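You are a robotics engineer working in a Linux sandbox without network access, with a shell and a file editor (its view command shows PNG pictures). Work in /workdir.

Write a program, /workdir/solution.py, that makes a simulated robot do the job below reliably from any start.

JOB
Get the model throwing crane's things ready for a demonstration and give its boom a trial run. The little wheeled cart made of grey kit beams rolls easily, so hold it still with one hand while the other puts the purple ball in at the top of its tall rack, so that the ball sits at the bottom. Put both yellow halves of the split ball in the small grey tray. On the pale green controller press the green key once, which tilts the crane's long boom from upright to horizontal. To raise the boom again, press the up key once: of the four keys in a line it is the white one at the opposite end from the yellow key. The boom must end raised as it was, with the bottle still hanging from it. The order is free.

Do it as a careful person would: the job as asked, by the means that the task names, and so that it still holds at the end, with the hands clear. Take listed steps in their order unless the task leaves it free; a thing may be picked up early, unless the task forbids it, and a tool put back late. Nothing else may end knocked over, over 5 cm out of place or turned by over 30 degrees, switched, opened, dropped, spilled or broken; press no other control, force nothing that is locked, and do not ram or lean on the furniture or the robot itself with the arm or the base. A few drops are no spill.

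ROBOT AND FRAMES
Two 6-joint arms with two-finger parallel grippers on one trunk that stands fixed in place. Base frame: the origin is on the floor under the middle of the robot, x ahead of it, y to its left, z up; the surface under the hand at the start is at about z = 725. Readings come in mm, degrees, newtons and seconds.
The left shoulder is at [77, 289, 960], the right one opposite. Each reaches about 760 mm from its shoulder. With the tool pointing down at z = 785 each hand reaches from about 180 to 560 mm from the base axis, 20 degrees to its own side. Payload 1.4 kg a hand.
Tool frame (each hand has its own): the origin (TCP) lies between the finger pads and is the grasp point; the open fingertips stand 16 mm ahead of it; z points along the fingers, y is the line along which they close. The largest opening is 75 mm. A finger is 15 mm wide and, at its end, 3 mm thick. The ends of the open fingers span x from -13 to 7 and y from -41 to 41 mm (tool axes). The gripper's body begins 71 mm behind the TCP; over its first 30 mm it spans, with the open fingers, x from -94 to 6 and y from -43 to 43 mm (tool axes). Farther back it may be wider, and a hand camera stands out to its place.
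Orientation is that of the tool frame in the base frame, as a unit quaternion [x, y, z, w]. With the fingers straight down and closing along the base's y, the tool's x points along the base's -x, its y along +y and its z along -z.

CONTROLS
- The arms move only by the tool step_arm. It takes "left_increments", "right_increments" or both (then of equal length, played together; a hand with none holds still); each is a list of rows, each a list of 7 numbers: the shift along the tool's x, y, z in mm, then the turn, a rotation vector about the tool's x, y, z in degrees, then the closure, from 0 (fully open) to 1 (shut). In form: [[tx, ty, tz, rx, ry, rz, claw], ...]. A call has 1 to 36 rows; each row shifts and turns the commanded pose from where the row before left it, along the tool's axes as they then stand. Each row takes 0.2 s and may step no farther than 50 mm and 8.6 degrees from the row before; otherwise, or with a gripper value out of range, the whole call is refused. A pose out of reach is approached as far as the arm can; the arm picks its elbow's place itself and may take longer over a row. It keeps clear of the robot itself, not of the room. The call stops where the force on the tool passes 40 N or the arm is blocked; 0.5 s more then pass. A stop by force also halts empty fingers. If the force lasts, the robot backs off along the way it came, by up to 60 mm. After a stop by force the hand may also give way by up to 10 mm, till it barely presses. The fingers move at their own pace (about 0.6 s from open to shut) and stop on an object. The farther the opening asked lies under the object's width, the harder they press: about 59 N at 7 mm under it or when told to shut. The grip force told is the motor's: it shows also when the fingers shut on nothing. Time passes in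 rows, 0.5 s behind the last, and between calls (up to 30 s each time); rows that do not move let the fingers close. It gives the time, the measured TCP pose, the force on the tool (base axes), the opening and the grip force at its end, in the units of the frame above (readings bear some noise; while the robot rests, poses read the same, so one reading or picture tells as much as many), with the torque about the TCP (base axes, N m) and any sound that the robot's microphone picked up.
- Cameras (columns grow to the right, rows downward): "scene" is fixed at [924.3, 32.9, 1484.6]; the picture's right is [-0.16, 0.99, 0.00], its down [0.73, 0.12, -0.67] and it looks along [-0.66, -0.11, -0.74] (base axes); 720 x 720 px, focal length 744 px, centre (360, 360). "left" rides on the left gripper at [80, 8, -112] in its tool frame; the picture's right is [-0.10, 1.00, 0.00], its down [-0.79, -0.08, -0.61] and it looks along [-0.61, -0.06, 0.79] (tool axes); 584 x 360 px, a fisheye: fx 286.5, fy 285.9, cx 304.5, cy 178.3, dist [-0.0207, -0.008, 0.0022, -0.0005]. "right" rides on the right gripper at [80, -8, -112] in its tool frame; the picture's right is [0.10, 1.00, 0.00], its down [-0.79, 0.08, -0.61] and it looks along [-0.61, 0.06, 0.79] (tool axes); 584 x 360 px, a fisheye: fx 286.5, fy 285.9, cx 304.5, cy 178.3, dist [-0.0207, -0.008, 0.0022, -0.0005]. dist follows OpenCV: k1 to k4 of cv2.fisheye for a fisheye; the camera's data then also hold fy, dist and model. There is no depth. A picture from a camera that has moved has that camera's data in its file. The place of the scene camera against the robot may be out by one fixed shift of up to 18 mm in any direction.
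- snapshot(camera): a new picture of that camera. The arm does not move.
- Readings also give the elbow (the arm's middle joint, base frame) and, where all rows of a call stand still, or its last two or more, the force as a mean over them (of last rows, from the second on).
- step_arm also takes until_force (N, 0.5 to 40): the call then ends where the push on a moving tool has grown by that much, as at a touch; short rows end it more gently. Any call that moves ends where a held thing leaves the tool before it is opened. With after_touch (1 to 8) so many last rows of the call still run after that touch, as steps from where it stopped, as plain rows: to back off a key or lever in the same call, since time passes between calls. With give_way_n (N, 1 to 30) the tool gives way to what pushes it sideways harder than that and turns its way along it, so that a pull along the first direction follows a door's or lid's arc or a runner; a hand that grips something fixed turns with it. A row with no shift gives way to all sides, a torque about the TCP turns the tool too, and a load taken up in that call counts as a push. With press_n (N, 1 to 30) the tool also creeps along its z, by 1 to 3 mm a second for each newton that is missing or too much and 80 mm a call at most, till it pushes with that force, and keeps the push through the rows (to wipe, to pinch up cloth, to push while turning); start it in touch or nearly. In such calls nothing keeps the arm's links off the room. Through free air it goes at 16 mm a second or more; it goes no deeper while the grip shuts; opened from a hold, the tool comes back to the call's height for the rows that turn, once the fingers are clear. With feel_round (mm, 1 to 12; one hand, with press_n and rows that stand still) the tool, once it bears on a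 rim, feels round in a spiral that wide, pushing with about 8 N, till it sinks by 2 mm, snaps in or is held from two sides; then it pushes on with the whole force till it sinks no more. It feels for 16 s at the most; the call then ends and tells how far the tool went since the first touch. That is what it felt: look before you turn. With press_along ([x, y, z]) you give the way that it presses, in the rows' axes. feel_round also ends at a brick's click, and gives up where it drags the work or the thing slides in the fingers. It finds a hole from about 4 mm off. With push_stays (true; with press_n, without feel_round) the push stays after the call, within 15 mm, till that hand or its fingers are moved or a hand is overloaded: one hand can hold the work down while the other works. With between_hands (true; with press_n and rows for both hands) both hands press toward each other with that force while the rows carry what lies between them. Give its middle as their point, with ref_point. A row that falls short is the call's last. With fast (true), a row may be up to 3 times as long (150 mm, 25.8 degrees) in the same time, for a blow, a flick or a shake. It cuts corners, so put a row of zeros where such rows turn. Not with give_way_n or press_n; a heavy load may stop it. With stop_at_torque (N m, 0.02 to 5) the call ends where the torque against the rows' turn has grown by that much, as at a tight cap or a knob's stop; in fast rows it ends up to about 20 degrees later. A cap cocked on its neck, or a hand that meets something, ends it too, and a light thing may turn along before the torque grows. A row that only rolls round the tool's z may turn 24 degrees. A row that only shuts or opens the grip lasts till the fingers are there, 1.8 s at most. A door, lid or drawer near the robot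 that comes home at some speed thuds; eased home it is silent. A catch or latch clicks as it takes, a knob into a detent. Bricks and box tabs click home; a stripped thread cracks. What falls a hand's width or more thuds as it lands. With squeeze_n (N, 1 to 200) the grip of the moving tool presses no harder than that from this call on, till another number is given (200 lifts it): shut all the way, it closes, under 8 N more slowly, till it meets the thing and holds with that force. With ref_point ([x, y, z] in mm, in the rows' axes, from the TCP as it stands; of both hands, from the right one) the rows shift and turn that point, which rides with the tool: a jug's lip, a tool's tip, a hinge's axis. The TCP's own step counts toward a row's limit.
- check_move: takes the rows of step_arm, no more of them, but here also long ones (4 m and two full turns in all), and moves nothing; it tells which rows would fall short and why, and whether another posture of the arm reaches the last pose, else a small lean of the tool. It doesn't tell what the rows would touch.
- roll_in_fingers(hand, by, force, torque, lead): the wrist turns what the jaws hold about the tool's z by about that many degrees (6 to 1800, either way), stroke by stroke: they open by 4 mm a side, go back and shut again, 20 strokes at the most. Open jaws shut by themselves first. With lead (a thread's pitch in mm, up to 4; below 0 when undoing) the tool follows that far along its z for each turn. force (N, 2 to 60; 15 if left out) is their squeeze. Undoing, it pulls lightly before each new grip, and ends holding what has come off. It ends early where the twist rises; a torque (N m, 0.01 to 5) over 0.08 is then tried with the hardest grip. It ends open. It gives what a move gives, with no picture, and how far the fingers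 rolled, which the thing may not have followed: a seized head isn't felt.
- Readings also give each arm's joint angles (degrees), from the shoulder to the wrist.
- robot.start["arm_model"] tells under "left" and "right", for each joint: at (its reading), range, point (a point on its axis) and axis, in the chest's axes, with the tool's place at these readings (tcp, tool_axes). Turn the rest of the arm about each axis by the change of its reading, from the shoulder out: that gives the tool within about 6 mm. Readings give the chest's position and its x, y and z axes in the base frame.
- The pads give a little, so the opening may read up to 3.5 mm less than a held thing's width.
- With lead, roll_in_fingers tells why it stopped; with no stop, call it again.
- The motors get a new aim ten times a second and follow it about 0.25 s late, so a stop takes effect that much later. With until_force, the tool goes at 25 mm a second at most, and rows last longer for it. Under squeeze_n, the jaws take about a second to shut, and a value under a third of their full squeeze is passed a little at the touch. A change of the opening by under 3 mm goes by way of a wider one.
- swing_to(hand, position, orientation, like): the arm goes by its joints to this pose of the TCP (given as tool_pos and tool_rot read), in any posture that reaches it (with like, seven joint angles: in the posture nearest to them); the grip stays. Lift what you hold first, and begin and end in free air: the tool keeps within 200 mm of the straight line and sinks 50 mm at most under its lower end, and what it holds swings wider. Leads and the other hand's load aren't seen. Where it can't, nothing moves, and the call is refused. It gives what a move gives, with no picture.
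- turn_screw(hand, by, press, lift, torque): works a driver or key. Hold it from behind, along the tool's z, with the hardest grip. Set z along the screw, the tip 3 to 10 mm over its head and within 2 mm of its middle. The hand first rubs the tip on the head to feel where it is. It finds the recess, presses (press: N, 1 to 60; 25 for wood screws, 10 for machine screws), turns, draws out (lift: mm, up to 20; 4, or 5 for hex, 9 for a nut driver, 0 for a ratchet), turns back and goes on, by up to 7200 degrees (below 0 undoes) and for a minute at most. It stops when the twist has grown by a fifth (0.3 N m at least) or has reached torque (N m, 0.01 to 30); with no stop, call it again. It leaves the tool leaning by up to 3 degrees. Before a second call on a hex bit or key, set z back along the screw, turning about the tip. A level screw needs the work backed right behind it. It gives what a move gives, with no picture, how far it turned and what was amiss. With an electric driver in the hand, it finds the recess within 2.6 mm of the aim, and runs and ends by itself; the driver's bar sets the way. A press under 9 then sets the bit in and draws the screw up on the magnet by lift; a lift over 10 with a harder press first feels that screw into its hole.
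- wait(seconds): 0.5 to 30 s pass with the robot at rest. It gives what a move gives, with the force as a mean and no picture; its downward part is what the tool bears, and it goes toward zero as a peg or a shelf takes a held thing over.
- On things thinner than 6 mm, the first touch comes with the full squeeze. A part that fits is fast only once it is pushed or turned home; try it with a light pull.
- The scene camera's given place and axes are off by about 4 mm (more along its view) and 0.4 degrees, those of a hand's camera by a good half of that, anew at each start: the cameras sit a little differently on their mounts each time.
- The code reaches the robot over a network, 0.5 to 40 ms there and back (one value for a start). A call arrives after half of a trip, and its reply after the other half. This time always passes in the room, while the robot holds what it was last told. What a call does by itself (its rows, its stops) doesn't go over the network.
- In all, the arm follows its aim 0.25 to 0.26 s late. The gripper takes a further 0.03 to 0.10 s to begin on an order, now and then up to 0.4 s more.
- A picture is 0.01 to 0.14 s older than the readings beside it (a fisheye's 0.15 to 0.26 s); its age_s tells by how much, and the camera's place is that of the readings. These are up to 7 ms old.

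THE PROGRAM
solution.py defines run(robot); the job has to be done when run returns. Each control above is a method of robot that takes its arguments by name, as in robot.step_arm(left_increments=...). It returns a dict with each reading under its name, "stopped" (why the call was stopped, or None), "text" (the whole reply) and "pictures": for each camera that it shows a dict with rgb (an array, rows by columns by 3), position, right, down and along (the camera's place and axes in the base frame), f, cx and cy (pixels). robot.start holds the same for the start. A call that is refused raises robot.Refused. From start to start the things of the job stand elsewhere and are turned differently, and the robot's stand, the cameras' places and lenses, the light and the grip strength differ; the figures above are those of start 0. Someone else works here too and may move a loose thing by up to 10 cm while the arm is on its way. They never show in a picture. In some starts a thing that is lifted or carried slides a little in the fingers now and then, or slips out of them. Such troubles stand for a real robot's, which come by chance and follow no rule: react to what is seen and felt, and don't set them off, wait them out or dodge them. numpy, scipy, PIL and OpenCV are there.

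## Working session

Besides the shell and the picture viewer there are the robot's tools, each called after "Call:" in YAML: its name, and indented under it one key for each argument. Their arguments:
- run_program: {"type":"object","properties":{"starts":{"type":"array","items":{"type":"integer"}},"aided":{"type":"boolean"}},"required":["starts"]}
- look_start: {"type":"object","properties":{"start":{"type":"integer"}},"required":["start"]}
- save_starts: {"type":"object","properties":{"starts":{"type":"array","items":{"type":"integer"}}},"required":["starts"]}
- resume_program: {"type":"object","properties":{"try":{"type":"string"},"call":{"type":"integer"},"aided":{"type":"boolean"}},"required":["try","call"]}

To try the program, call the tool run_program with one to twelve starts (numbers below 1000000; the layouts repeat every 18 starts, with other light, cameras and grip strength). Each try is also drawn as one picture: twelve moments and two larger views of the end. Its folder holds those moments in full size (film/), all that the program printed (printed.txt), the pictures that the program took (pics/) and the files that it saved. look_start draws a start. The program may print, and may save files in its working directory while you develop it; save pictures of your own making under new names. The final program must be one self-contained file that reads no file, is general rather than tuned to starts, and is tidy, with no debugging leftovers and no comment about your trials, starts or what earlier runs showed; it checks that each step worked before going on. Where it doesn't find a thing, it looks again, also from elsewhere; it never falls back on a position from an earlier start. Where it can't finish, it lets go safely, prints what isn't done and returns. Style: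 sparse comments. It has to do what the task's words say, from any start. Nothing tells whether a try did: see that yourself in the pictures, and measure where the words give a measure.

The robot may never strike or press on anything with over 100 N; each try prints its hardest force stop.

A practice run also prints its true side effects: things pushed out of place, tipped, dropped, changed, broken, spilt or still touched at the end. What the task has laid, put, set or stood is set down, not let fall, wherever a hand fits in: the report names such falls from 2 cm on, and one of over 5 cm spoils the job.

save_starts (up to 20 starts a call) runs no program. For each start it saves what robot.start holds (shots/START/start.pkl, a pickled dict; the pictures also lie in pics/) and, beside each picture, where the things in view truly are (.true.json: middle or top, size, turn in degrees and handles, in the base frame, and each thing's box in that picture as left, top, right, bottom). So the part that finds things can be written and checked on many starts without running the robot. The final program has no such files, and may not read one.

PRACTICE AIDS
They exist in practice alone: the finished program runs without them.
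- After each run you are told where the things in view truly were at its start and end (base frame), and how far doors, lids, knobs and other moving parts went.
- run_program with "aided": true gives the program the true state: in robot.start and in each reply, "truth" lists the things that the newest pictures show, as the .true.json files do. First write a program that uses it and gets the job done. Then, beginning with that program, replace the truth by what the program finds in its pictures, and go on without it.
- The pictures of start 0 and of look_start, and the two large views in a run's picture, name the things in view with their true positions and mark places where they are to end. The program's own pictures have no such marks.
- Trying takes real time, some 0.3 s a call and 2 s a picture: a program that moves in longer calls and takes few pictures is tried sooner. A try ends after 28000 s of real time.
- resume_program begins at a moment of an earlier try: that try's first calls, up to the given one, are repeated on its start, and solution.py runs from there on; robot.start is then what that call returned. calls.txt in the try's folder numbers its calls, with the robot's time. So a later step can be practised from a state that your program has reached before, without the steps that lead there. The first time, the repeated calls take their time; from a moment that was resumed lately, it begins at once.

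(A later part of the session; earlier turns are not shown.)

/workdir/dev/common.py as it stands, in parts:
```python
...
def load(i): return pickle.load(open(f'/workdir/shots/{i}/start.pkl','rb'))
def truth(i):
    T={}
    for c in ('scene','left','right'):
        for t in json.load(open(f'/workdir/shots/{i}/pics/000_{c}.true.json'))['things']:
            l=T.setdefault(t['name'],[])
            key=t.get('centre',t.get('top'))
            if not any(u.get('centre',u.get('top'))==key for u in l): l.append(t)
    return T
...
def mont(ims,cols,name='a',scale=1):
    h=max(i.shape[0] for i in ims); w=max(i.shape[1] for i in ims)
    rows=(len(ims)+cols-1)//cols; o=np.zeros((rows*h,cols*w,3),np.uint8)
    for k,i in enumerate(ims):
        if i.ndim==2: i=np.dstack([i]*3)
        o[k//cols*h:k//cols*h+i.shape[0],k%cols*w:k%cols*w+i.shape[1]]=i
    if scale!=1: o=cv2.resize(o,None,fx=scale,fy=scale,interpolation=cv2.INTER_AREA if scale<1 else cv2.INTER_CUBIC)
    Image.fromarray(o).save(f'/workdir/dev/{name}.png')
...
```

```bash
cd /workdir/dev; cat src/b_wround.py src/b_zmodels.py src/c_arm.py
```

```text
PURPLE, GOLD = (112, 148, 70), (14, 33, 140)


def coloured(view, colour):
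    """The pixels of a colour, given as lowest hue, highest hue and least saturation."""
    hue, saturation, value = cv2.split(cv2.cvtColor(blur(view.rgb, 0.7), cv2.COLOR_RGB2HSV))
    chroma = saturation.astype(np.float32) * value * ((hue >= colour[0]) & (hue <= colour[1]))
    sure = ((saturation > colour[2]) & (chroma > 255 * 14)).astype(np.uint8)
    edge = chroma > 0.45 * cv2.dilate(chroma, np.ones((5, 5)))
    mask = cv2.erode(sure, np.ones((3, 3))) | (cv2.dilate(sure, np.ones((3, 3))) & edge)
    return ndimage.binary_fill_holes(mask) & (view.free > 0)


def fit_round(view, outline, start, opens, spread):
    """Fits a ball (opens 0) or a half that opens up (1) or down (-1) to an outline; returns its centre and support."""
    rays, eye = view.rays(outline), view.pose.p
    pixel = np.linalg.norm(start - eye) / view.focal[0]

    def miss(x):
        towards, axis = x[:3] - eye, unit([x[3], x[4], 1]) * (opens or 1)
        nearest = rays * (rays @ towards)[:, None] - towards
        on_rim = np.linalg.norm(rays * (towards @ axis / (rays @ axis))[:, None] - towards, axis=1)
        gap = np.linalg.norm(nearest, axis=1)
        return (gap - RADIUS * np.where((nearest @ axis > 0) & (opens != 0), gap / on_rim, 1)) / pixel + 0.5

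    x = np.r_[start, 0, 0]
    for scale in (4, 1.5, 0.8):
        def cost(x):
            return np.r_[np.sqrt(40 / len(rays)) * scale * np.arctan(miss(x) / scale), (x[:3] - start) / spread, x[3:] / 0.06]
        x = least_squares(cost, x, x_scale=[1, 1, 1, 0.05, 0.05], max_nfev=15).x
    girth = 5.6 * RADIUS * view.focal[0] / np.linalg.norm(x[:3] - eye)
    return x[:3], (np.abs(miss(x)) < 1.3).sum() / girth


def outlines(view, mask):
    contours = cv2.findContours(mask.astype(np.uint8), cv2.RETR_EXTERNAL, cv2.CHAIN_APPROX_NONE)[0]
    points = np.vstack([np.zeros((0, 2), int)] + [c[:, 0] for c in contours if len(c) > 20])
    inner = cv2.erode(view.free, np.ones((5, 5)), borderValue=0)
    return points[inner[points[:, 1], points[:, 0]] > 0]


def find_rounds(view, colour, ways):
    """The balls or half balls of a colour on the bench, best first, each as (centre, the way it opens)."""
    mask = coloured(view, colour)
    depth, points, found = ndimage.distance_transform_edt(mask), outlines(view, mask), []
    for row, column in peaks(depth, 12, 15):
        if view.rays([column, row])[2] > -0.2:
            continue
        fits = []
        for opens in ways:
            start = view.at_height([column, row], TABLE + RADIUS * (0.3 if opens < 0 else 1))
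            start[2] = TABLE + RADIUS * (opens >= 0)
            size = RADIUS * view.focal[0] / np.linalg.norm(start - view.pose.p)
            near = points[np.linalg.norm(points - [column, row], axis=1) < 1.8 * size]
            if depth[row, column] > 0.3 * size and len(near) > 1.5 * size:
                centre, support = fit_round(view, near, start, opens, (60, 60, 1 if view.dist is None else 8))
                fits.append((support - 0.1 * (opens < 0) - 0.1 * (abs(centre[2] - start[2]) / 15) ** 2, centre, opens))
        found += sorted(fits, key=lambda f: -f[0])[:1]
    kept = []
    for support, centre, opens in sorted(found, key=lambda f: -f[0]):
        if support > 0.35 and all(np.linalg.norm(centre - other[0]) > RADIUS for other in kept):
            kept.append((centre, opens, support))
    return kept

GREY, BLUE, BLACK, IVORY, PALE = (158, 168, 158), (74, 90, 96), (42, 41, 41), (225, 217, 195), (200, 205, 175)
WHITE, GREEN, YELLOW, TEAL, STEEL = (225, 225, 220), (70, 180, 95), (225, 185, 45), (65, 135, 120), (105, 105, 105)


def hub(colour, radius):
    def paint(part, at, direction):
        return np.where(np.linalg.norm(at[:, :2], axis=1, keepdims=True) < radius, colour, part.colour)
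    return paint


def wheel(x, y, diameter, width, colour, radius):
    return Part(BLACK, (x, y, diameter / 2), (diameter, diameter, width), diameter / 2, Y, X, hub(colour, radius))


def well(part, at, direction):
    """The inside of the tray, as seen through its top."""
    core = part.half[:2] - part.corner
    rim = np.linalg.norm(np.maximum(np.abs(at[:, :2]) - core, 0), axis=1, keepdims=True) > part.corner - 3
    floor = at[:, :2] + direction[:, :2] * 32 / np.abs(direction[:, 2:])
    wall = np.linalg.norm(np.maximum(np.abs(floor) - core + 5, 0), axis=1, keepdims=True) > part.corner - 4
    return part.colour * np.where(rim, 1, np.where(wall, 0.68, 0.8))


CART_BEAMS = [
    (GREY, (33, 39, 156.5), (-45, 39, 156.5), Y), (GREY, (33, 40, 109), (-45.5, 40, 109), Y),
    (IVORY, (15, 31, 170), (15, 31, 52), Y), (IVORY, (-15.5, 30.5, 170), (-15.5, 31.5, 52), Y),
    (BLACK, (-47.5, 32, 155.5), (-50.5, -26, 155.5), X), (BLUE, (-47.5, 33, 108.5), (-50.5, -25, 108.5), X),
    (BLACK, (37, 32, 155.5), (40, -26, 155.5), X), (BLUE, (37, 33, 108.5), (40, -25, 108.5), X),
    (GREY, (-54.5, -35, 158), (-54.5, -27, 12.5), X), (GREY, (44, -35, 158.5), (38.5, -28, 13), X),
    (GREY, (-49, -34.5, 156.5), (30, -34.5, 156.5), Z), (GREY, (-49.5, -33.5, 109), (29.5, -33.5, 109), Z),
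    (GREY, (-51, 41.5, 57), (-51, -21.5, 39), X), (GREY, (39, 41.5, 57), (39, -21.5, 39), X),
    (GREY, (-51.5, 71.5, 28), (-51.5, -20, 28), X), (GREY, (39, 71.5, 28), (39, -20, 28), X),
    (BLUE, (-51.5, -35.5, 12), (-51, -60, 10), X), (BLUE, (39, -35, 11.5), (39, -60.5, 9.5), X),
    (BLACK, (-33, -2, 125), (-33, 1, 50), X), (BLACK, (35.5, -2.5, 164.5), (32.5, 0.5, 49.5), X),
    (BLUE, (43, -23, 208), (43, -22, 149), X), (GREY, (43, -4, 194), (46, -3, 108), X),
    (BLACK, (32, -29, 54), (-34, -29, 54), Z)]
CART = Model([beam(*b) for b in CART_BEAMS] + [
    Part(PALE, (-7, 62, 45), (72, 44, 50), 5), Part(WHITE, (-6.5, 64.4, 71), (11, 11, 4), 1.5),
    Part(BLACK, (-6.5, 0, 43), (84, 60, 4), 1), Part((255, 255, 255), (1, -42.5, 23.5), (9, 9, 4), 4.5, X, Y),
    wheel(-73, 44, 56, 20, BLUE, 19), wheel(60, 44, 56, 20, BLUE, 19),
    wheel(-59, -62.5, 22, 7, IVORY, 6), wheel(47, -62.5, 22, 7, IVORY, 6)])

UP_KEY, GREEN_KEY = np.array([-39.0, -11, 47]), np.array([-13.0, -11, 47])
DISPLAY = np.array([18.5, 20.5, 44.5])


def draw_panel():
    """The controller's top, four pixels to the millimetre."""
    image = np.full((400, 480, 3), PALE, np.uint8)

    def fill(colour, centre, outline):
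        cv2.fillPoly(image, [np.int32((np.array(outline) + centre[:2]) * [4, -4] + [240, 200])], colour)

    square, arrow = np.array([(-1, -1), (1, -1), (1, 1), (-1, 1)]), np.array([(-4, -3), (4, -3), (0, 4)])
    star = [(r * np.sin(a), r * np.cos(a)) for r, a in zip([4.4, 1.8] * 5, np.radians(range(0, 360, 36)))]
    fill(TEAL, DISPLAY, square * [29, 13])
    fill((160, 170, 148), DISPLAY, square * [26, 10])
    for x, y, colour, sign in ((-39, -11, WHITE, arrow), (-13, -11, GREEN, square * [4.2, 1.1]), (13, -11, WHITE, -arrow),
                               (39, -11, YELLOW, star), (-39, 21, WHITE, square * [4, 0.5])):
        fill(colour, (x, y), square * 6)
        fill(BLACK, (x, y), sign)
    for x, width in ((-39, 12), (-14, 26), (13.5, 18), (39, 24)):
        fill((150, 153, 130), (x, -26.5), square * [width / 2, 2.5])
    return image


def panel(part, at, direction):
    return lookup(PANEL, part.pose(at)[:, :2] * [4, -4] + [240, 200])


PANEL = draw_panel()
CONTROLLER = Model([Part(PALE, (0, 0, 25), (108, 76, 38), 4, paint=panel)] + [
    Part(colour, (x, y, 45), (11, 11, 4), 1.2, paint=panel)
    for x, y, colour in ((-39, -11, WHITE), (-13, -11, GREEN), (13, -11, WHITE), (39, -11, YELLOW), (-39, 21, WHITE))])
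TRAY = Model([Part(STEEL, (0, 0, 33), (140, 85, 4), 12, paint=well), Part((70, 70, 70), (0, 0, 16), (132, 77, 30), 10)])


# ---------------------------------------------------------------- arms

JOINTS = [0, 1, 3, 4, 5, 6]
FINGERTIP = np.array([0.0, 0.0, 16.0])
# Spheres (x, y, z, radius) in the tool frame; a finger's y counts from its pad.
FINGER = np.array([(-3, 1, 11, 5), (3, 1, 11, 5), (2, 2, -2, 5), (-13, 2, 0, 5), (1, 4, -16, 7), (-24, 4, -14, 7),
                   (-2, 8, -36, 10), (-38, 7, -31, 9), (-54, 10, -48, 11), (-6, 13, -62, 14), (-38, 13, -62, 14),
                   (-66, 13, -64, 13), (-85, 12, -69, 12)], float)
FINGER_CORNERS = np.array([(8, -1, 17), (8, 4, 17), (-9, -1, 17), (-9, 4, 17), (8, -1, -70), (8, 27, -57), (8, 27, -70),
                           (-94, -1, -62), (-94, 25, -62)], float)
PALM = np.array([(x, y, -85, 18) for x in (-10, -43, -76) for y in (-34, 0, 34)]
                + [(-43, 0, z, 32) for z in (-115, -145, -175)]
                + [(x, 0, -123, 11) for x in (5, 30, 55)] + [(84, 0, -123, 22)], float)


class Kinematics:
    """One arm's chain, for whole batches of postures."""

    def __init__(self, start, side):
        model = start["arm_model"][side]
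        chest = Pose(start["chest position"], np.array(start["chest axes"]).T)
        self.rest = np.array(model["at"])[JOINTS]
        self.limits = np.array(model["range"])[JOINTS]
        self.points = chest(np.array(model["point"])[JOINTS])
        self.axes = unit(np.array(model["axis"])[JOINTS] @ chest.R.T)
        self.tool = chest @ Pose(model["tcp"], Rotation.from_matrix(np.array(model["tool_axes"]).T).as_matrix())
        _, shoulder, elbow, wrist, motor, _ = self.points
        centre = self.tool([-43, 0, -167])
        self.links = [(1, np.linspace(shoulder, elbow, 4)[1:], 42), (2, np.linspace(elbow, wrist, 7)[1:], 40),
                      (3, np.linspace(wrist, centre, 3)[1:2], 38),
                      (3, centre + np.outer([36, 64], unit(motor - centre)), 36)]

    def chain(self, q):
        R, t, frames = np.tile(np.eye(3), (len(q), 1, 1)), np.zeros((len(q), 3)), []
        for i in range(6):
            step = turn(np.outer(q[:, i] - self.rest[i], self.axes[i]))
            t = t + np.einsum("nij,nj->ni", R, self.points[i] - step @ self.points[i])
            R = R @ step
            frames.append((R, t))
        return frames, R @ self.tool.p + t, R @ self.tool.R

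    def solve(self, p, R, seed):
        """Postures for tool poses, and how far (degrees) each is from a joint's end; -1 if out of reach."""
        q = np.array(np.broadcast_to(seed, (len(p), 6)), float)
        for _ in range(25):
            frames, at, axes = self.chain(q)
            error = np.hstack([p - at, 200 * np.radians(rotvec(R @ axes.transpose(0, 2, 1)))])
            spins = np.stack([F @ a for (F, _), a in zip(frames, self.axes)], 1)
            pivots = np.stack([F @ c + t for (F, t), c in zip(frames, self.points)], 1)
            J = np.concatenate([np.cross(spins, at[:, None] - pivots), 200 * spins], 2)
            step = np.degrees(np.linalg.solve(J @ J.transpose(0, 2, 1) + 25 * np.eye(6), J @ error[..., None]))[..., 0]
            q = np.clip(q + step / np.maximum(1, np.abs(step).max(1, keepdims=True) / 20), *self.limits.T)
        return q, np.where(np.linalg.norm(error, axis=1) < 1, self.slack(q), -1)

    def slack(self, q):
        room = np.minimum(q - self.limits[:, 0], self.limits[:, 1] - q)
        return (room - [0, 0, 0, 0, 8, 0]).min(-1)

    def spheres(self, q, opening, load=None):
        frames, p, R = self.chain(q)
        hand = [PALM] + [(FINGER + [0, opening / 2, 0, 0]) * [1, side, 1, 1] for side in (-1, 1)]
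        hand = np.vstack(hand if load is None else hand + [np.r_[load, RADIUS]])
        centres, radii = [hand[:, :3] @ R.transpose(0, 2, 1) + p[:, None]], [hand[:, 3]]
        for link, points, radius in self.links:
            F, t = frames[link]
            centres.append(points @ F.transpose(0, 2, 1) + t[:, None])
            radii.append(np.full(len(points), radius))
        return np.concatenate(centres, 1), np.concatenate(radii)


class Arm:
    def __init__(self, cell, side):
        self.cell, self.side = cell, side
        self.kin = Kinematics(cell.robot.start, side)
        self.command = self.pose
        self.claw = 0.0
        self.load = None

    def read(self, name):
        return self.cell.readings[f"{self.side}_{name}"]

    @property
    def pose(self):
        return Pose(self.read("tool_pos"), Rotation.from_quat(self.read("tool_rot")).as_matrix())

    @property
    def joints(self):
        return np.array(self.read("joint angles"))[JOINTS]

    @property
    def opening(self):
        return self.read("gripper_width")

    def heading_to(self, point):
        return bearing(point - self.kin.points[0])

    def outline(self):
        """The arm as obstacles for the other one."""
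        frames, p, R = self.kin.chain(self.joints[None])
        tool = Pose(p[0], R[0])
        elbow, wrist, motor = (frames[i][0][0] @ self.kin.points[i] + frames[i][1][0] for i in (2, 3, 4))
        y = self.opening / 2
        return [Box.rod(self.kin.points[0], elbow, 50), Box.rod(elbow, wrist, 50),
                Box.rod(wrist, tool([-43, 0, -110]), 45), Box.rod(motor, motor, 62),
                Box(tool, (-94, -y - 27, -100), (7, y + 27, -50), 5), Box(tool, (-65, -y - 15, -50), (7, y + 15, -15), 5),
                Box(tool, (-35, -y - 5, -15), (7, y + 5, 16), 5), Box.rod(tool([0, 0, -123]), tool([84, 0, -123]), 25)]

    def clearance(self, q, obstacles, opening=None):
        centres, radii = self.kin.spheres(q, self.opening if opening is None else opening, self.load)
        return np.stack([(box.distance(centres) - radii).min(1) for box in obstacles], 1)

    def choose(self, options, obstacles, opening):
        """The best of several (cost, [poses]) by reach and room, as (cost, poses, postures)."""
        poses = [pose for _, sequence in options for pose in sequence]
        p = np.array([pose.p for pose in poses])
        q, slack = self.kin.solve(p, np.array([pose.R for pose in poses]), self.kin.rest)
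        centres, radii = self.kin.spheres(q, opening, self.load)
        # Aim is true at the fingertips and less so the farther back a part lies.
        wanted = np.minimum(30, 2 + 0.15 * np.linalg.norm(centres - p[:, None], axis=2))
        lack = np.stack([np.maximum(0, 1 - (box.distance(centres) - radii) / wanted).max(1) for box in obstacles], 1)
        cost = (8 * lack ** 2 + 30 * np.maximum(0, lack - 1)).sum(1)
        cost += 4 * np.maximum(0, 1 - slack / 18) ** 2 + 1e3 * (slack < 3) + (np.maximum(0, 68 - q[:, 2]) / 14) ** 3
        cost = cost.reshape(len(options), -1).max(1) + [c for c, _ in options]
        best = int(np.argmin(cost))
        self.why = lack.reshape(len(options), -1, len(obstacles))[best].max(0)
        return cost[best], options[best][1], q.reshape(len(options), -1, 6)[best]

    def route(self, goal, obstacles, wanted=35.0):
        """A short joint path to a posture that keeps its distance from the obstacles."""
        start = self.joints
        s = np.linspace(0, 1, 25)[:, None]
        straight = start + s * (goal - start)
        bends = np.hstack([np.sin(np.pi * s), np.sin(2 * np.pi * s)])
        ends = np.minimum(self.clearance(straight[[0, -1]], obstacles), wanted)
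        fade = np.minimum(1, 5 * s)
        needed = np.minimum(ends[0] + (wanted - ends[0]) * fade, ends[1] + (wanted - ends[1]) * fade[::-1])

        def rate(shapes):
            paths = straight + bends @ shapes
            room = self.clearance(paths.reshape(-1, 6), obstacles).reshape(len(paths), len(s), -1)
            cost = (np.maximum(0, needed - room) ** 2).sum((1, 2)) * 0.2
            cost += (np.maximum(0, 5 - self.kin.slack(paths[:, 1:-1])) ** 2).sum(1) * 5
            cost += np.linalg.norm(np.diff(paths, axis=1) * [2, 2, 1.5, 1, 1, 0.5], axis=2).sum(1)
            return cost, paths, (room - np.minimum(ends.min(0), 4)).min((1, 2)), (needed - room).max((1, 2))

        random = np.random.default_rng(0)
        best, spread = np.zeros((2, 6)), np.array([[14, 18, 18, 22, 22, 25], [7, 9, 9, 11, 11, 12.0]])
        _, paths, safe, short = rate(best[None])
        pick = 0
        for _ in range(0 if short[0] < 4 else 9):
            shapes = np.concatenate([best[None], best + spread * random.standard_normal((70, 2, 6))])
            cost, paths, safe, short = rate(shapes)
            pick = int(np.argmin(cost))
            best, spread = shapes[pick], spread * 0.72
        if safe[pick] < -6:
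            raise Trouble("no clear way there")
        return paths[pick]

    def play(self, poses, stride=28.0, rest=0, **options):
        """Commands the tool through the poses, then lets it rest for some rows."""
        rows, at = [], self.command
        for pose in poses:
            shift, spin = pose.p - at.p, rotvec(at.R.T @ pose.R)
            n = int(max(1, np.ceil(np.linalg.norm(shift) / stride), np.ceil(np.linalg.norm(spin) / 7)))
            for _ in range(n):
                rows.append([*map(float, shift / n @ at.R), *map(float, spin / n), self.claw])
                at = Pose(at.p + shift / n, at.R @ turn(spin / n))
        rows += [[0.0] * 6 + [self.claw]] * rest
        for i in range(0, len(rows), 36):
            stopped = self.cell.step(**{f"{self.side}_increments": rows[i:i + 36]}, **options)
            if stopped or "out of reach" in self.cell.readings["text"]:
                self.cell.wait(1)
                self.command = self.pose
                raise Trouble(f"the {self.side} arm stopped short: {stopped or 'out of reach'}")
        self.command = at

    def move(self, goal, stride=15.0, within=None):
        """Goes straight to a pose; given a tolerance, takes out the sag of the soft joints too."""
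        self.play([goal], stride, rest=3)
        for _ in range(4 if within else 0):
            miss = goal.p - self.pose.p
            if np.linalg.norm(miss) < within or np.linalg.norm(self.command.p + miss - goal.p) > 22:
                break
            self.play([self.command.shifted(0.8 * miss)], stride, rest=3)

    def travel(self, posture, obstacles):
        path = self.route(posture, obstacles)
        _, p, R = self.kin.chain(path)
        pace = np.maximum(np.linalg.norm(np.diff(p, axis=0), axis=1) / 26,
                          np.linalg.norm(rotvec(R[:-1].transpose(0, 2, 1) @ R[1:]), axis=1) / 6.5)
        pace = np.r_[0, np.cumsum(pace + 1e-6)]
        n = int(np.ceil(pace[-1])) + 2
        marks = np.r_[0.4, np.arange(1, n - 1), n - 1.4, n - 1] / (n - 1) * pace[-1]
        _, p, R = self.kin.chain(np.stack([np.interp(marks, pace, joint) for joint in path.T], 1))
        self.play([Pose(a, b) for a, b in zip(p, R)], stride=40, rest=3)

    def grip(self, opening, squeeze=None):
        self.claw = float(np.clip(1 - opening / 75, 0, 1))
        self.play([], rest=3, **({} if squeeze is None else {"squeeze_n": squeeze}))

    def look(self):
        """A picture from the hand's camera, without the hand itself."""
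        view = View(self.cell.robot.snapshot(camera=self.side)["pictures"][self.side])
        for side in (-1, 1):
            view.hide(self.pose((FINGER_CORNERS + [0, self.opening / 2, 0]) * [1, side, 1]))
        view.hide(self.pose(list(itertools.product((5, -94), (-48, 48), (-68, -110)))))
        return view
```

```bash
cd /workdir/dev; cat src/d_cell.py src/e_opts.py x2.py harness.py use.sh build.sh common.py fake.py
```

```text
# ---------------------------------------------------------------- the bench

WORLD = Pose([0, 0, 0])


def cart_boxes(cart):
    return [Box(cart, (-59, -40, 0), (49, 44, 163)), Box(cart, (-22, 26, 160), (18, 35, 178)),
            Box(cart, (32, -28, 160), (48, 3, 213)), Box(cart, (-43, 40, 0), (31, 87, 74)),
            Box(cart, (-84, 16, 0), (72, 72, 57)), Box(cart, (-65, -75, 0), (52, -38, 32))]


def crane_boxes(controller):
    """The crane, its sensor cable and all the room that its boom sweeps, from the controller wired to it."""
    crane = controller @ Pose([-251, -232, 0], turn([0, 0, 74]))
    cable = controller([(-72, -32, 13), (-121, -132, 80), (-157, -200, 143), (-188, -239, 167)])
    return ([Box(controller, (-56, -45, 0), (56, 45, 47)), Box(crane, (-260, -62, -200), (420, 62, 260), 8),
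             Box(crane, (-260, -30, 0), (800, 30, 750), 15), Box(crane, (-40, -100, 0), (100, 0, 20))]
            + [Box.rod(a, b, 10) for a, b in zip(cable, cable[1:])])


def printer_boxes(corner):
    return [Box(corner, (0, -450, 0), (450, 0, 410), 8)]


class Cell:
    def __init__(self, robot):
        self.robot, self.readings = robot, robot.start
        self.left, self.right = Arm(self, "left"), Arm(self, "right")
        self.cart = self.controller = self.tray = self.printer = self.ball = None
        self.halves = []

    def step(self, **arguments):
        self.readings = self.robot.step_arm(**arguments)
        return self.readings["stopped"]

    def wait(self, seconds):
        self.readings = self.robot.wait(seconds=seconds)

    def obstacles(self, arm, but=()):
        things = {"table": [Box(WORLD, (-900, -900, 0), (1500, 900, TABLE))],
                  "stand": [Box(WORLD, (-150, -420, 0), (150, 420, 885)), Box.rod((0, 0, 885), (0, 0, 1400), 45)],
                  "arm": (self.right if arm is self.left else self.left).outline(),
                  "cart": cart_boxes(self.cart), "crane": crane_boxes(self.controller),
                  "printer": printer_boxes(self.printer),
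                  "tray": [Box(self.tray, (-70, -43, 0), (70, 43, 35))],
                  "ball": [] if self.ball is None else [Box.rod(self.ball, self.ball, RADIUS)],
                  "halves": [Box(Pose(h), (-12, -12, -26), (12, 12, -12), 14) for h in self.halves]}
        return [box for name, boxes in things.items() if name not in but for box in boxes]


def placed(R, point, in_tool):
    """The tool pose that has a point of the room at a point of the tool."""
    return Pose(point - R @ in_tool, R)


BALL_IN_TOOL = np.array([-5.0, 0.0, 5.0])
HALF_IN_TOOL = np.array([-5.0, 0.0, 2.0])
POST_IN_TOOL = np.array([-2.0, 0.0, 4.0])
POST = np.array([-54.5, -30.5, 78.0])
MOUTH = np.array([0.0, 0.0, 192.0])

def ball_options(arm, ball):
    options = []
    for heading, tilt, roll in itertools.product(range(-90, 41, 13), range(0, 46, 9), range(-120, 121, 15)):
        R = aim(arm.heading_to(ball) + heading, tilt, roll)
        if abs(R[2, 1]) < 0.25 and (tilt or not heading):
            grasp = placed(R, ball, BALL_IN_TOOL)
            options.append((0.012 * tilt + 2 * abs(R[2, 1]), [grasp.shifted(35 * (UP - R[:, 2])), grasp]))
    return options

def drop_options(arm, cart):
    options = []
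    mouth = cart(MOUTH)
    for heading, tilt, roll in itertools.product(range(-60, 61, 15), range(0, 41, 8), range(-90, 91, 15)):
        R = aim(arm.heading_to(mouth) + heading, tilt, roll)
        if abs(R[2, 1]) < 0.3 and (tilt or not heading):
            drop = placed(R, mouth, BALL_IN_TOOL)
            options.append((0.02 * tilt + 2 * abs(R[2, 1]), [drop.shifted(45 * UP), drop]))
    return options

def hold_options(cart):
    options = []
    for skew, tilt in itertools.product(range(0, 61, 5), range(55, 76, 5)):
        R = aim(cart.yaw + skew, tilt, 0)
        hold = placed(R, cart(POST), POST_IN_TOOL)
        options.append((0.03 * skew + 0.05 * abs(tilt - 65), [hold.shifted(-55 * R[:, 2]), hold]))
    return options

def half_options(arm, half):
    options = []
    for heading, tilt in itertools.product(range(-120, 121, 8), range(-10, 51, 5)):
        R = aim(arm.heading_to(half) + heading, tilt, 0)
        grasp = placed(R, half, HALF_IN_TOOL)
        options.append((0.03 * abs(tilt - 10), [grasp.shifted(30 * (UP - R[:, 2])), grasp]))
    return options

def key_options(arm, key):
    options = []
    for heading, tilt in itertools.product(range(-25, 26, 5), range(25, 66, 3)):
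        R = aim(arm.heading_to(key) + heading, tilt, 90)
        press = placed(R, key, FINGERTIP)
        options.append((0.03 * tilt, [press.shifted(55 * UP - 20 * R[:, 2]), press]))
    return options
from fake import *
import harness
def run(robot):
    c=Cell(robot); set_truth(c,harness.which(robot)); L,R=c.left,c.right
    def look(arm,tag): robot.tag=tag; return arm.look()
    def scene(tag): robot.tag=tag; return robot.snapshot(camera='scene')
    def st(arm,tag): print(len(robot.calls),tag,c.readings['clock'],arm.pose.p,'cmd-',arm.command.p-arm.pose.p,'F',arm.read('force'),'w',arm.opening,arm.read('finger_force'))
    homeL,homeR=L.joints,R.joints
    q,_=R.kin.solve(np.array([[230,-200,1010.]]),aim(15,0,0)[None],homeR); R.travel(q[0],c.obstacles(R)); homeR=R.joints
    def pick(arm,centre,opts,but,colour,ways,intool,squeeze):
        c0=centre
        _,(above,grasp),q=arm.choose(opts,c.obstacles(arm,but+('table',)),72); print(desc(grasp.R))
        arm.grip(72); arm.travel(q[0],c.obstacles(arm)); back=above.p-grasp.p
        for share in (.5,0):
            f=find_rounds(look(arm,'pick'),colour,ways); n=min(f,key=lambda x:np.linalg.norm(x[0]-centre)); print('seen',n[0]-centre,n[1:]); centre=n[0]
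            arm.move(placed(grasp.R,centre+share*back,intool),within=2); st(arm,'at')
        look(arm,'open'); arm.grip(0,squeeze); st(arm,'shut'); c.wait(.5); st(arm,'shut'); look(arm,'shut')
        arm.move(arm.command.shifted(50*UP)); st(arm,'up'); look(arm,'up')
        return grasp.R,centre-c0
    # halves
    for k,h in enumerate(list(c.halves)):
        G,o=pick(L,h,half_options(L,h),('halves',),GOLD,(1,),HALF_IN_TOOL,15); c.halves.pop(0)
        if k==0: off=o
        spot=c.tray([(28,-28)[k],0,29])+off*[.7,.7,1]
        opts=[]
        for hd in range(-180,180,10):
            A=turn([0,0,hd])@G; p=placed(A,spot,HALF_IN_TOOL); opts.append((2*abs(A[:,1]@c.tray.R[:,0])**2+abs(hd)/180,[p.shifted(50*UP),p]))
        _,(above,put),q=L.choose(opts,c.obstacles(L,('tray','table')),60); print(desc(put.R))
        L.load=HALF_IN_TOOL; L.travel(q[0],c.obstacles(L)); look(L,'tray'); L.move(put.shifted(2*UP),within=2); st(L,'put'); look(L,'put')
        L.grip(60); L.load=None; look(L,'let'); L.move(above); look(L,'left')
    # keys
    L.grip(0)
    for key in (GREEN_KEY,UP_KEY):
        _,(above,press),q=L.choose(key_options(L,c.controller(key)),c.obstacles(L,('crane',))+crane_boxes(c.controller)[1:],0); print(desc(press.R))
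        L.travel(q[0],c.obstacles(L)); ctl=c.controller.shifted(off)
        for h in (22,8):
            ctl,s=CONTROLLER.track(look(L,'key'),ctl); print('ctl',s,ctl(key)-c.controller(key),rotvec(ctl.R@c.controller.R.T))
            L.move(placed(press.R,ctl(key+h*UP),FINGERTIP),within=1.5); st(L,'over')
        z0=(L.pose.p-L.command.p)[2]; look(L,'key8')
        for k in range(12):
            L.play([L.command.shifted(-2.5*UP)],rest=1); st(L,'down'); print('    tip-key',L.pose(FINGERTIP)-ctl(key))
            if k%2: look(L,'down')
            if (L.pose.p-L.command.p)[2]>z0+12: break
        L.move(above); st(L,'off')
        for k in range(3): look(L,'after'); scene('after'); c.wait(2)
    # hold
    _,(near,hold),q=L.choose(hold_options(c.cart),c.obstacles(L,('cart',)),36); print(desc(hold.R)); hold=hold.shifted(off*.5)
    L.grip(36); L.travel(q[0],c.obstacles(L)); look(L,'hold'); L.move(hold,within=2); st(L,'hold'); look(L,'hold2'); L.grip(0,10); c.wait(.5); st(L,'held'); look(L,'held')
    _,o=pick(R,c.ball,ball_options(R,c.ball),('ball',),PURPLE,(0,),BALL_IN_TOOL,15); c.ball=None; R.load=BALL_IN_TOOL
    _,(above,drop),q=R.choose(drop_options(R,c.cart),c.obstacles(R,('cart',)),60); print(desc(drop.R))
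    R.travel(q[0],c.obstacles(R)); look(R,'drop'); scene('drop'); R.move(drop,within=2); st(R,'drop'); look(R,'drop2'); look(L,'drop2')
    R.grip(62); R.load=None; c.wait(1); look(R,'dropped'); look(L,'dropped'); R.move(above); look(R,'dropped2'); R.travel(homeR,c.obstacles(R))
    L.grip(36); L.move(near); look(L,'free'); L.travel(homeL,c.obstacles(L)); scene('end')
import sys, pickle, contextlib, traceback, time
import numpy as np
np.set_printoptions(precision=1,suppress=True,linewidth=200)
class Rec:
    """robot proxy that logs every call"""
    def __init__(s,robot): s._r=robot; s.start=robot.start; s.Refused=robot.Refused; s.log=[]; s.last=robot.start; s.tag=''; s.calls=[]
    def __getattr__(s,name):
        def call(**kw):
            r=getattr(s._r,name)(**kw)
            if name=='snapshot':
                s.log.append(dict(cam=kw['camera'],tag=s.tag,pic=r['pictures'][kw['camera']],truth=r.get('truth'),call=len(s.calls)+1,state={k:v for k,v in s.last.items() if k not in('pictures','truth','text','arm_model')}))
            elif 'clock' in r:
                s.last=r
                if r['stopped'] or 'sound' in r['text'] or 'heard' in r['text']: print('  !!',len(s.calls)+1,r['stopped'],[l for l in r['text'].split('\n') if not l.startswith(('left_','right_','chest','clock','left j','right j'))])
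            s.calls.append((name,kw,{k:v for k,v in r.items() if k not in('pictures','truth')}))
            return r
        return call
def wrap_run(robot,fn):
    rec=Rec(robot); t=time.time()
    with open('out.txt','w',buffering=1) as f, contextlib.redirect_stdout(f):
        try: fn(rec)
        except Exception: traceback.print_exc(file=f)
        print('real',round(time.time()-t))
    pickle.dump(rec.log,open('log.pkl','wb')); pickle.dump(rec.calls,open('calls.pkl','wb'))
    print(open('out.txt').read()[-150:])
def which(robot):
    p=robot.start['pictures']['scene']['position']
    return min(range(18),key=lambda i:np.linalg.norm(pickle.load(open(f'/workdir/shots/{i}/start.pkl','rb'))['pictures']['scene']['position']-p))
#!/bin/bash
# use.sh module : solution.py runs module.run under the recorder
/workdir/dev/build.sh
cat > /workdir/solution.py <<F
import sys; sys.path.insert(0,'/workdir/dev')
import harness, $1
def run(robot): harness.wrap_run(robot,$1.run)
F
#!/bin/bash
cd /workdir/dev; cat src/*.py > core.py
import pickle, json, numpy as np, glob, os
def load(i): return pickle.load(open(f'/workdir/shots/{i}/start.pkl','rb'))
def truth(i):
    T={}
    for c in ('scene','left','right'):
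        for t in json.load(open(f'/workdir/shots/{i}/pics/000_{c}.true.json'))['things']:
            l=T.setdefault(t['name'],[])
            key=t.get('centre',t.get('top'))
            if not any(u.get('centre',u.get('top'))==key for u in l): l.append(t)
    return T
def proj(c,P):
    d=np.asarray(P,float)-np.asarray(c['position']); x,y,z=d@np.asarray(c['right']),d@np.asarray(c['down']),d@np.asarray(c['along'])
    if 'dist' not in c: return np.stack([c['cx']+c['f']*x/z,c['cy']+c['f']*y/z],-1)
    r=np.hypot(x,y); th=np.arctan2(r,z); k=c['dist']; td=th*(1+k[0]*th**2+k[1]*th**4+k[2]*th**6+k[3]*th**8)
    return np.stack([c['cx']+c['f']*td*x/r,c['cy']+c['fy']*td*y/r],-1)
def rays(c,uv):
    uv=np.asarray(uv,float); x=(uv[...,0]-c['cx'])/c['f']; y=(uv[...,1]-c['cy'])/c.get('fy',c['f'])
    if 'dist' in c:
        td=np.hypot(x,y)+1e-9; th=td.copy(); k=c['dist']
        for _ in range(6): th=td/(1+k[0]*th**2+k[1]*th**4+k[2]*th**6+k[3]*th**8)
        v=np.stack([np.sin(th)*x/td,np.sin(th)*y/td,np.cos(th)],-1)
    else:
        v=np.stack([x,y,np.ones_like(x)],-1); v/=np.linalg.norm(v,axis=-1,keepdims=True)
    return v@np.array([c['right'],c['down'],c['along']])
def onplane(c,uv,z):
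    r=rays(c,uv); p=np.asarray(c['position']); return p+r*((z-p[2])/r[...,2:3])
from PIL import Image
import cv2
np.set_printoptions(precision=1,suppress=True,linewidth=200)
def runlog(r):
    d=glob.glob(f'/workdir/runs/{r:03d}_*')[0]
    return pickle.load(open(glob.glob(d+'/**/log.pkl',recursive=True)[0],'rb'))
def gam(im,g=0.6): return (255*(im/255.)**g).astype(np.uint8)
def mont(ims,cols,name='a',scale=1):
    h=max(i.shape[0] for i in ims); w=max(i.shape[1] for i in ims)
    rows=(len(ims)+cols-1)//cols; o=np.zeros((rows*h,cols*w,3),np.uint8)
    for k,i in enumerate(ims):
        if i.ndim==2: i=np.dstack([i]*3)
        o[k//cols*h:k//cols*h+i.shape[0],k%cols*w:k%cols*w+i.shape[1]]=i
    if scale!=1: o=cv2.resize(o,None,fx=scale,fy=scale,interpolation=cv2.INTER_AREA if scale<1 else cv2.INTER_CUBIC)
    Image.fromarray(o).save(f'/workdir/dev/{name}.png')
def off(i): return np.r_[np.array(truth(i)['level key'][0]['centre'][:2])-[640,30],0]
def nomcam(i):
    """scene camera of start i in the nominal bench frame (level key at 640,30)"""
    s=load(i); c=dict(s['pictures']['scene']); T=truth(i)
    h=cv2.cvtColor(c['rgb'],cv2.COLOR_RGB2HSV); m=(h[...,0]>115)&(h[...,0]<145)&(h[...,1]>80)
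    n,l,st,ce=cv2.connectedComponentsWithStats(m.astype(np.uint8)); k=1+np.argmax(st[1:,4])
    c['position']=c['position']-(onplane(c,ce[k],751)-T['plastic ball'][0]['centre'])-off(i); return c
def line(im,c,P,col=(255,0,0)):
    P=np.array(P,float); Q=np.concatenate([np.linspace(a,b,12) for a,b in zip(P[:-1],P[1:])])
    ok=(Q-c['position'])@c['along']>30
    cv2.polylines(im,[proj(c,Q[ok]).round().astype(np.int32)],False,col,1)
def rlog(r,i): return pickle.load(open(f'/workdir/runs/{r:03d}_start{i}/log.pkl','rb'))
from common import *
import core; from core import *
class FakeRobot:
    def __init__(s,i): s.start=load(i)
def set_truth(cell,i):
    T=truth(i); o=off(i); c=T['ball cart'][0]
    cell.cart=Pose.flat(*c['centre'][:2],c['yaw'])@Pose([6.5,-8.4,0])
    cell.controller=Pose.flat(640+o[0],30+o[1],-119)@Pose([13,11,0]); cell.printer=Pose.flat(408+o[0],-292+o[1],-41.3)
    t=T['scrap tray'][0]; cell.tray=Pose.flat(*t['centre'][:2],t['yaw'])
    cell.ball=np.array(T['plastic ball'][0]['centre']); cell.halves=[np.r_[h['centre'][:2],751] for h in T['half of a split ball']]
def fakecell(i):
    c=Cell(FakeRobot(i)); set_truth(c,i); return c
def setq(cell,arm,q,w=None):
    _,p,R=arm.kin.chain(q[None]); r=dict(cell.readings); s=arm.side
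    r[s+'_tool_pos']=p[0]; r[s+'_tool_rot']=Rotation.from_matrix(R[0]).as_quat(); r[s+'_joint angles']=np.insert(q,2,0)
    if w is not None: r[s+'_gripper_width']=w
    cell.readings=r
def desc(R):
    z=R[:,2]; h=bearing(z); t=np.degrees(np.arccos(-z[2])); r=rotvec(aim(h,t,0).T@R)[2]; return f'h{h:.0f} t{t:.0f} r{r:.0f}'
def logview(e):
    """masked View of a logged picture"""
    if e['cam']=='scene': return View(e['pic'])
    class R:
        def snapshot(s,camera): return {'pictures':{camera:e['pic']}}
    class C: robot=R(); readings=e['state']
    a=Arm.__new__(Arm); a.cell=C; a.side=e['cam']; return a.look()
def logpose(e,s=None):
    s=s or e['cam']; st=e['state']; return Pose(st[s+'_tool_pos'],Rotation.from_quat(st[s+'_tool_rot']).as_matrix())
```

```bash
cd /workdir/dev; cat t2.py cmp.py show.py t4.py t1.py; python -c "
from common import *
T=truth(0)
for k,v in T.items():
    for t in v: print(k,{a:b for a,b in t.items() if a!='name'})
"
```

```text
from fake import *
import time,sys
def overlay(view,model,pose,crop=True):
    H,W=view.free.shape; px=np.stack(np.meshgrid(np.arange(W),np.arange(H)),-1)
    img,gap,_=model.render(pose,view.pose.p,view.rays(px)); img=img.clip(0,255).astype(np.uint8)
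    real=gam(view.rgb,0.7).copy(); real[view.free==0]//=2
    b=view.project(pose(model.corners)); lo=np.maximum(b.min(0)-15,0).astype(int); hi=np.minimum(b.max(0)+15,[W,H]).astype(int)
    return [x[lo[1]:hi[1],lo[0]:hi[0]] if crop else x for x in (real,gam(img,0.7))]
if __name__=='__main__':
  for i in range(18):
    c=fakecell(i); v=View(c.robot.start['pictures']['scene']); o=[]
    for m,tp,turns in ((CART,c.cart,range(-180,180,10)),(CONTROLLER,c.controller,range(-180,180,10)),(TRAY,c.tray,range(0,180,8))):
        t=time.time(); p,s=m.search(v,turns); q=v.at_height(v.project(p(m.middle)),725+m.middle[2])-tp(m.middle)
        o.append(f'{q[:2]} z{p.p[2]-725:5.1f} y{wrap(p.yaw-tp.yaw,180 if m is TRAY else 360):5.1f} s{s:.2f} {time.time()-t:.1f}s')
    print(i,' | '.join(o))
from t2 import *
def rs(x,h=330): f=min(h/x.shape[0],h/x.shape[1]); return cv2.resize(x,None,fx=f,fy=f,interpolation=cv2.INTER_CUBIC)
def pair(v,m,p,h=330): return [rs(x,h) for x in overlay(v,m,p)]
from common import *
import sys
r,i=int(sys.argv[1]),int(sys.argv[2]); L=rlog(r,i)
if len(sys.argv)==3: print(' '.join(f"{k}:{e['tag']}/{e['cam'][0]}" for k,e in enumerate(L))); sys.exit()
ims=[]
for k in map(int,sys.argv[5:]):
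    e=L[k]; im=gam(e['pic']['rgb'],.75).copy()
    if e['cam']=='scene': im=cv2.resize(im[120:],None,fx=.6,fy=.6,interpolation=cv2.INTER_AREA)
    cv2.putText(im,f"{k} {e['tag']} c{e['call']}",(5,350),0,.6,(255,60,60),2); ims.append(im)
mont(ims,int(sys.argv[3]),scale=float(sys.argv[4]))
from fake import *
import time
for i in range(18):
    c=fakecell(i); v=View(c.robot.start['pictures']['scene']); t=time.time()
    b=find_rounds(v,PURPLE,(0,)); h=find_rounds(v,GOLD,(1,-1))
    print(i,[(str(x[0]-c.ball),round(x[2],2)) for x in b],[(str(min((x[0]-k for k in c.halves),key=np.linalg.norm)),x[1],round(x[2],2)) for x in h],round(time.time()-t,1))
for i in (0,3,16):
    c=fakecell(i)
    for e in rlog(5,i):
        if e['tag'][:4] in('ball','half','tray'):
            v=logview(e);b=find_rounds(v,PURPLE,(0,)); h=find_rounds(v,GOLD,(1,-1))
            print(i,e['tag'],[(str(x[0]-c.ball),round(x[2],2)) for x in b],[(str(min((x[0]-k for k in c.halves),key=np.linalg.norm)),x[1],round(x[2],2)) for x in h])
from fake import *
for i in range(18):
    c=fakecell(i); L,R=c.left,c.right; o=[]
    def ch(arm,opts,obs,w):
        try:
            cost,P,q=arm.choose(opts,obs,w); k=np.argmax(arm.why); return f'{desc(P[1].R)} e{q[:,2].min():.0f} c{cost:.1f}'+(f' [{obs[k].pose.p.astype(int)} {arm.why[k]:.1f}]' if arm.why[k]>.3 else '')
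        except Trouble: return '--'
    for a,b,park in((L,R,(230,-200,1010)),(R,L,(230,230,1010))):
        q,_=b.kin.solve(np.array([park],float),aim(0,0,0)[None],b.joints); setq(c,b,q[0])
    ko=lambda a: c.obstacles(a,('crane','halves'))+crane_boxes(c.controller)[1:]
    o+=['G '+ch(L,key_options(L,c.controller(GREEN_KEY)),ko(L),0),'U '+ch(L,key_options(L,c.controller(UP_KEY)),ko(L),0)]
    for h in c.halves:
        c2=c.halves; c.halves=[k for k in c2 if k is not h]
        o+=['hL '+ch(L,half_options(L,h),c.obstacles(L,('table',)),72)]+(['hR '+ch(R,half_options(R,h),c.obstacles(R,('table',)),72)] if h[1]<60 else []); c.halves=c2
    o+=['b '+ch(R,ball_options(R,c.ball),c.obstacles(R,('ball','table')),72)]
    print(i,off(i)[:2].astype(int),' | '.join(o))
ball cart {'centre': [323.0, -133.0, 834.0], 'size': [116.0, 151.0, 205.0], 'yaw': -87.0, 'tilt': 0, 'foot_top_z': [731.0, 936.0], 'box': [243, 252, 354, 434]}
plastic ball {'centre': [499.0, -235.0, 751.0], 'size': [52.0, 52.0, 52.0], 'yaw': -77.0, 'tilt': 0, 'foot_top_z': [725.0, 777.0], 'box': [157, 467, 204, 513]}
cart ball rack {'top': [315.0, -140.0, 770.0], 'size': [56.0, 56.0], 'yaw': -87.0}
half of a split ball {'centre': [525.0, 155.0, 738.0], 'size': [52.0, 49.0, 26.0], 'yaw': -55.0, 'tilt': 0, 'foot_top_z': [725.0, 751.0], 'box': [505, 541, 556, 589]}
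half of a split ball {'centre': [502.0, -35.0, 738.0], 'size': [52.0, 49.0, 26.0], 'yaw': -135.0, 'tilt': 0, 'foot_top_z': [725.0, 751.0], 'box': [332, 498, 379, 542]}
grey scrap tray {'top': [431.0, 78.0, 728.0], 'size': [122.0, 67.0], 'yaw': -135.0}
level key {'centre': [640.0, 30.0, 770.0], 'handles': [[640.0, 30.0, 772.0]], 'moves': 'slides', 'axis': [0.0, 0.0, -1.0], 'now': -0.0, 'shut_open': [0.0, 2.0], 'box': [391, 636, 408, 653]}
up key {'centre': [652.0, 52.0, 770.0], 'handles': [[652.0, 52.0, 772.0]], 'moves': 'slides', 'axis': [0.0, 0.0, -1.0], 'now': -0.0, 'shut_open': [0.0, 2.0], 'box': [414, 653, 431, 670]}
ball gate {'centre': [282.0, -138.0, 781.0], 'handles': [[278.0, -115.0, 781.0]], 'moves': 'turns', 'axis': [0.0, 0.0, 1.0], 'pivot': [284.0, -174.0, 781.0], 'now': 0.0, 'shut_open': [0.0, 95.0], 'box': [280, 338, 330, 349]}
cart lamp key {'centre': [379.0, -130.0, 796.0], 'handles': [[379.0, -130.0, 798.0]], 'moves': 'slides', 'axis': [0.0, 0.0, -1.0], 'now': -0.0, 'shut_open': [0.0, 2.0], 'box': [286, 390, 298, 400]}
cart wheel {'centre': [362.0, -198.0, 753.0], 'moves': 'turns', 'axis': [0.05, -1.0, 0.0], 'pivot': [362.0, -198.0, 753.0], 'now': 0.0, 'shut_open': [0.0, 360.0], 'box': [230, 376, 257, 422]}
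cart wheel {'centre': [355.0, -65.0, 753.0], 'moves': 'turns', 'axis': [0.05, -1.0, 0.0], 'pivot': [355.0, -65.0, 753.0], 'now': 0.0, 'shut_open': [0.0, 360.0], 'box': [339, 385, 363, 432]}
cart front wheel {'centre': [254.0, -190.0, 736.0], 'moves': 'turns', 'axis': [0.05, -1.0, 0.0], 'pivot': [254.0, -190.0, 736.0], 'now': 0.0, 'shut_open': [0.0, 360.0]}
cart front wheel {'centre': [249.0, -83.0, 736.0], 'moves': 'turns', 'axis': [0.05, -1.0, 0.0], 'pivot': [249.0, -83.0, 736.0], 'now': 0.0, 'shut_open': [0.0, 360.0], 'box': [347, 345, 354, 361]}
scrap tray {'centre': [431.0, 78.0, 742.0], 'size': [140.0, 85.0, 35.0], 'yaw': -135.0, 'tilt': 0, 'foot_top_z': [725.0, 760.0], 'box': [401, 419, 530, 543]}
angle sensor cable {'centre': [586.0, 183.0, 810.0], 'corners': [[656.0, 83.0, 739.0], [527.0, 295.0, 892.0], [524.0, 289.0, 892.0], [653.0, 71.0, 739.0]], 'top_z': 892.0, 'box': [438, 507, 719, 686]}
```

```bash
cd /workdir/dev; python -c "
from common import *
ims=[load(i)['pictures']['scene']['rgb'] for i in (0,1,7,12,13,15)]
mont(ims,3,scale=0.85)
"
```

```text
(no output)
```

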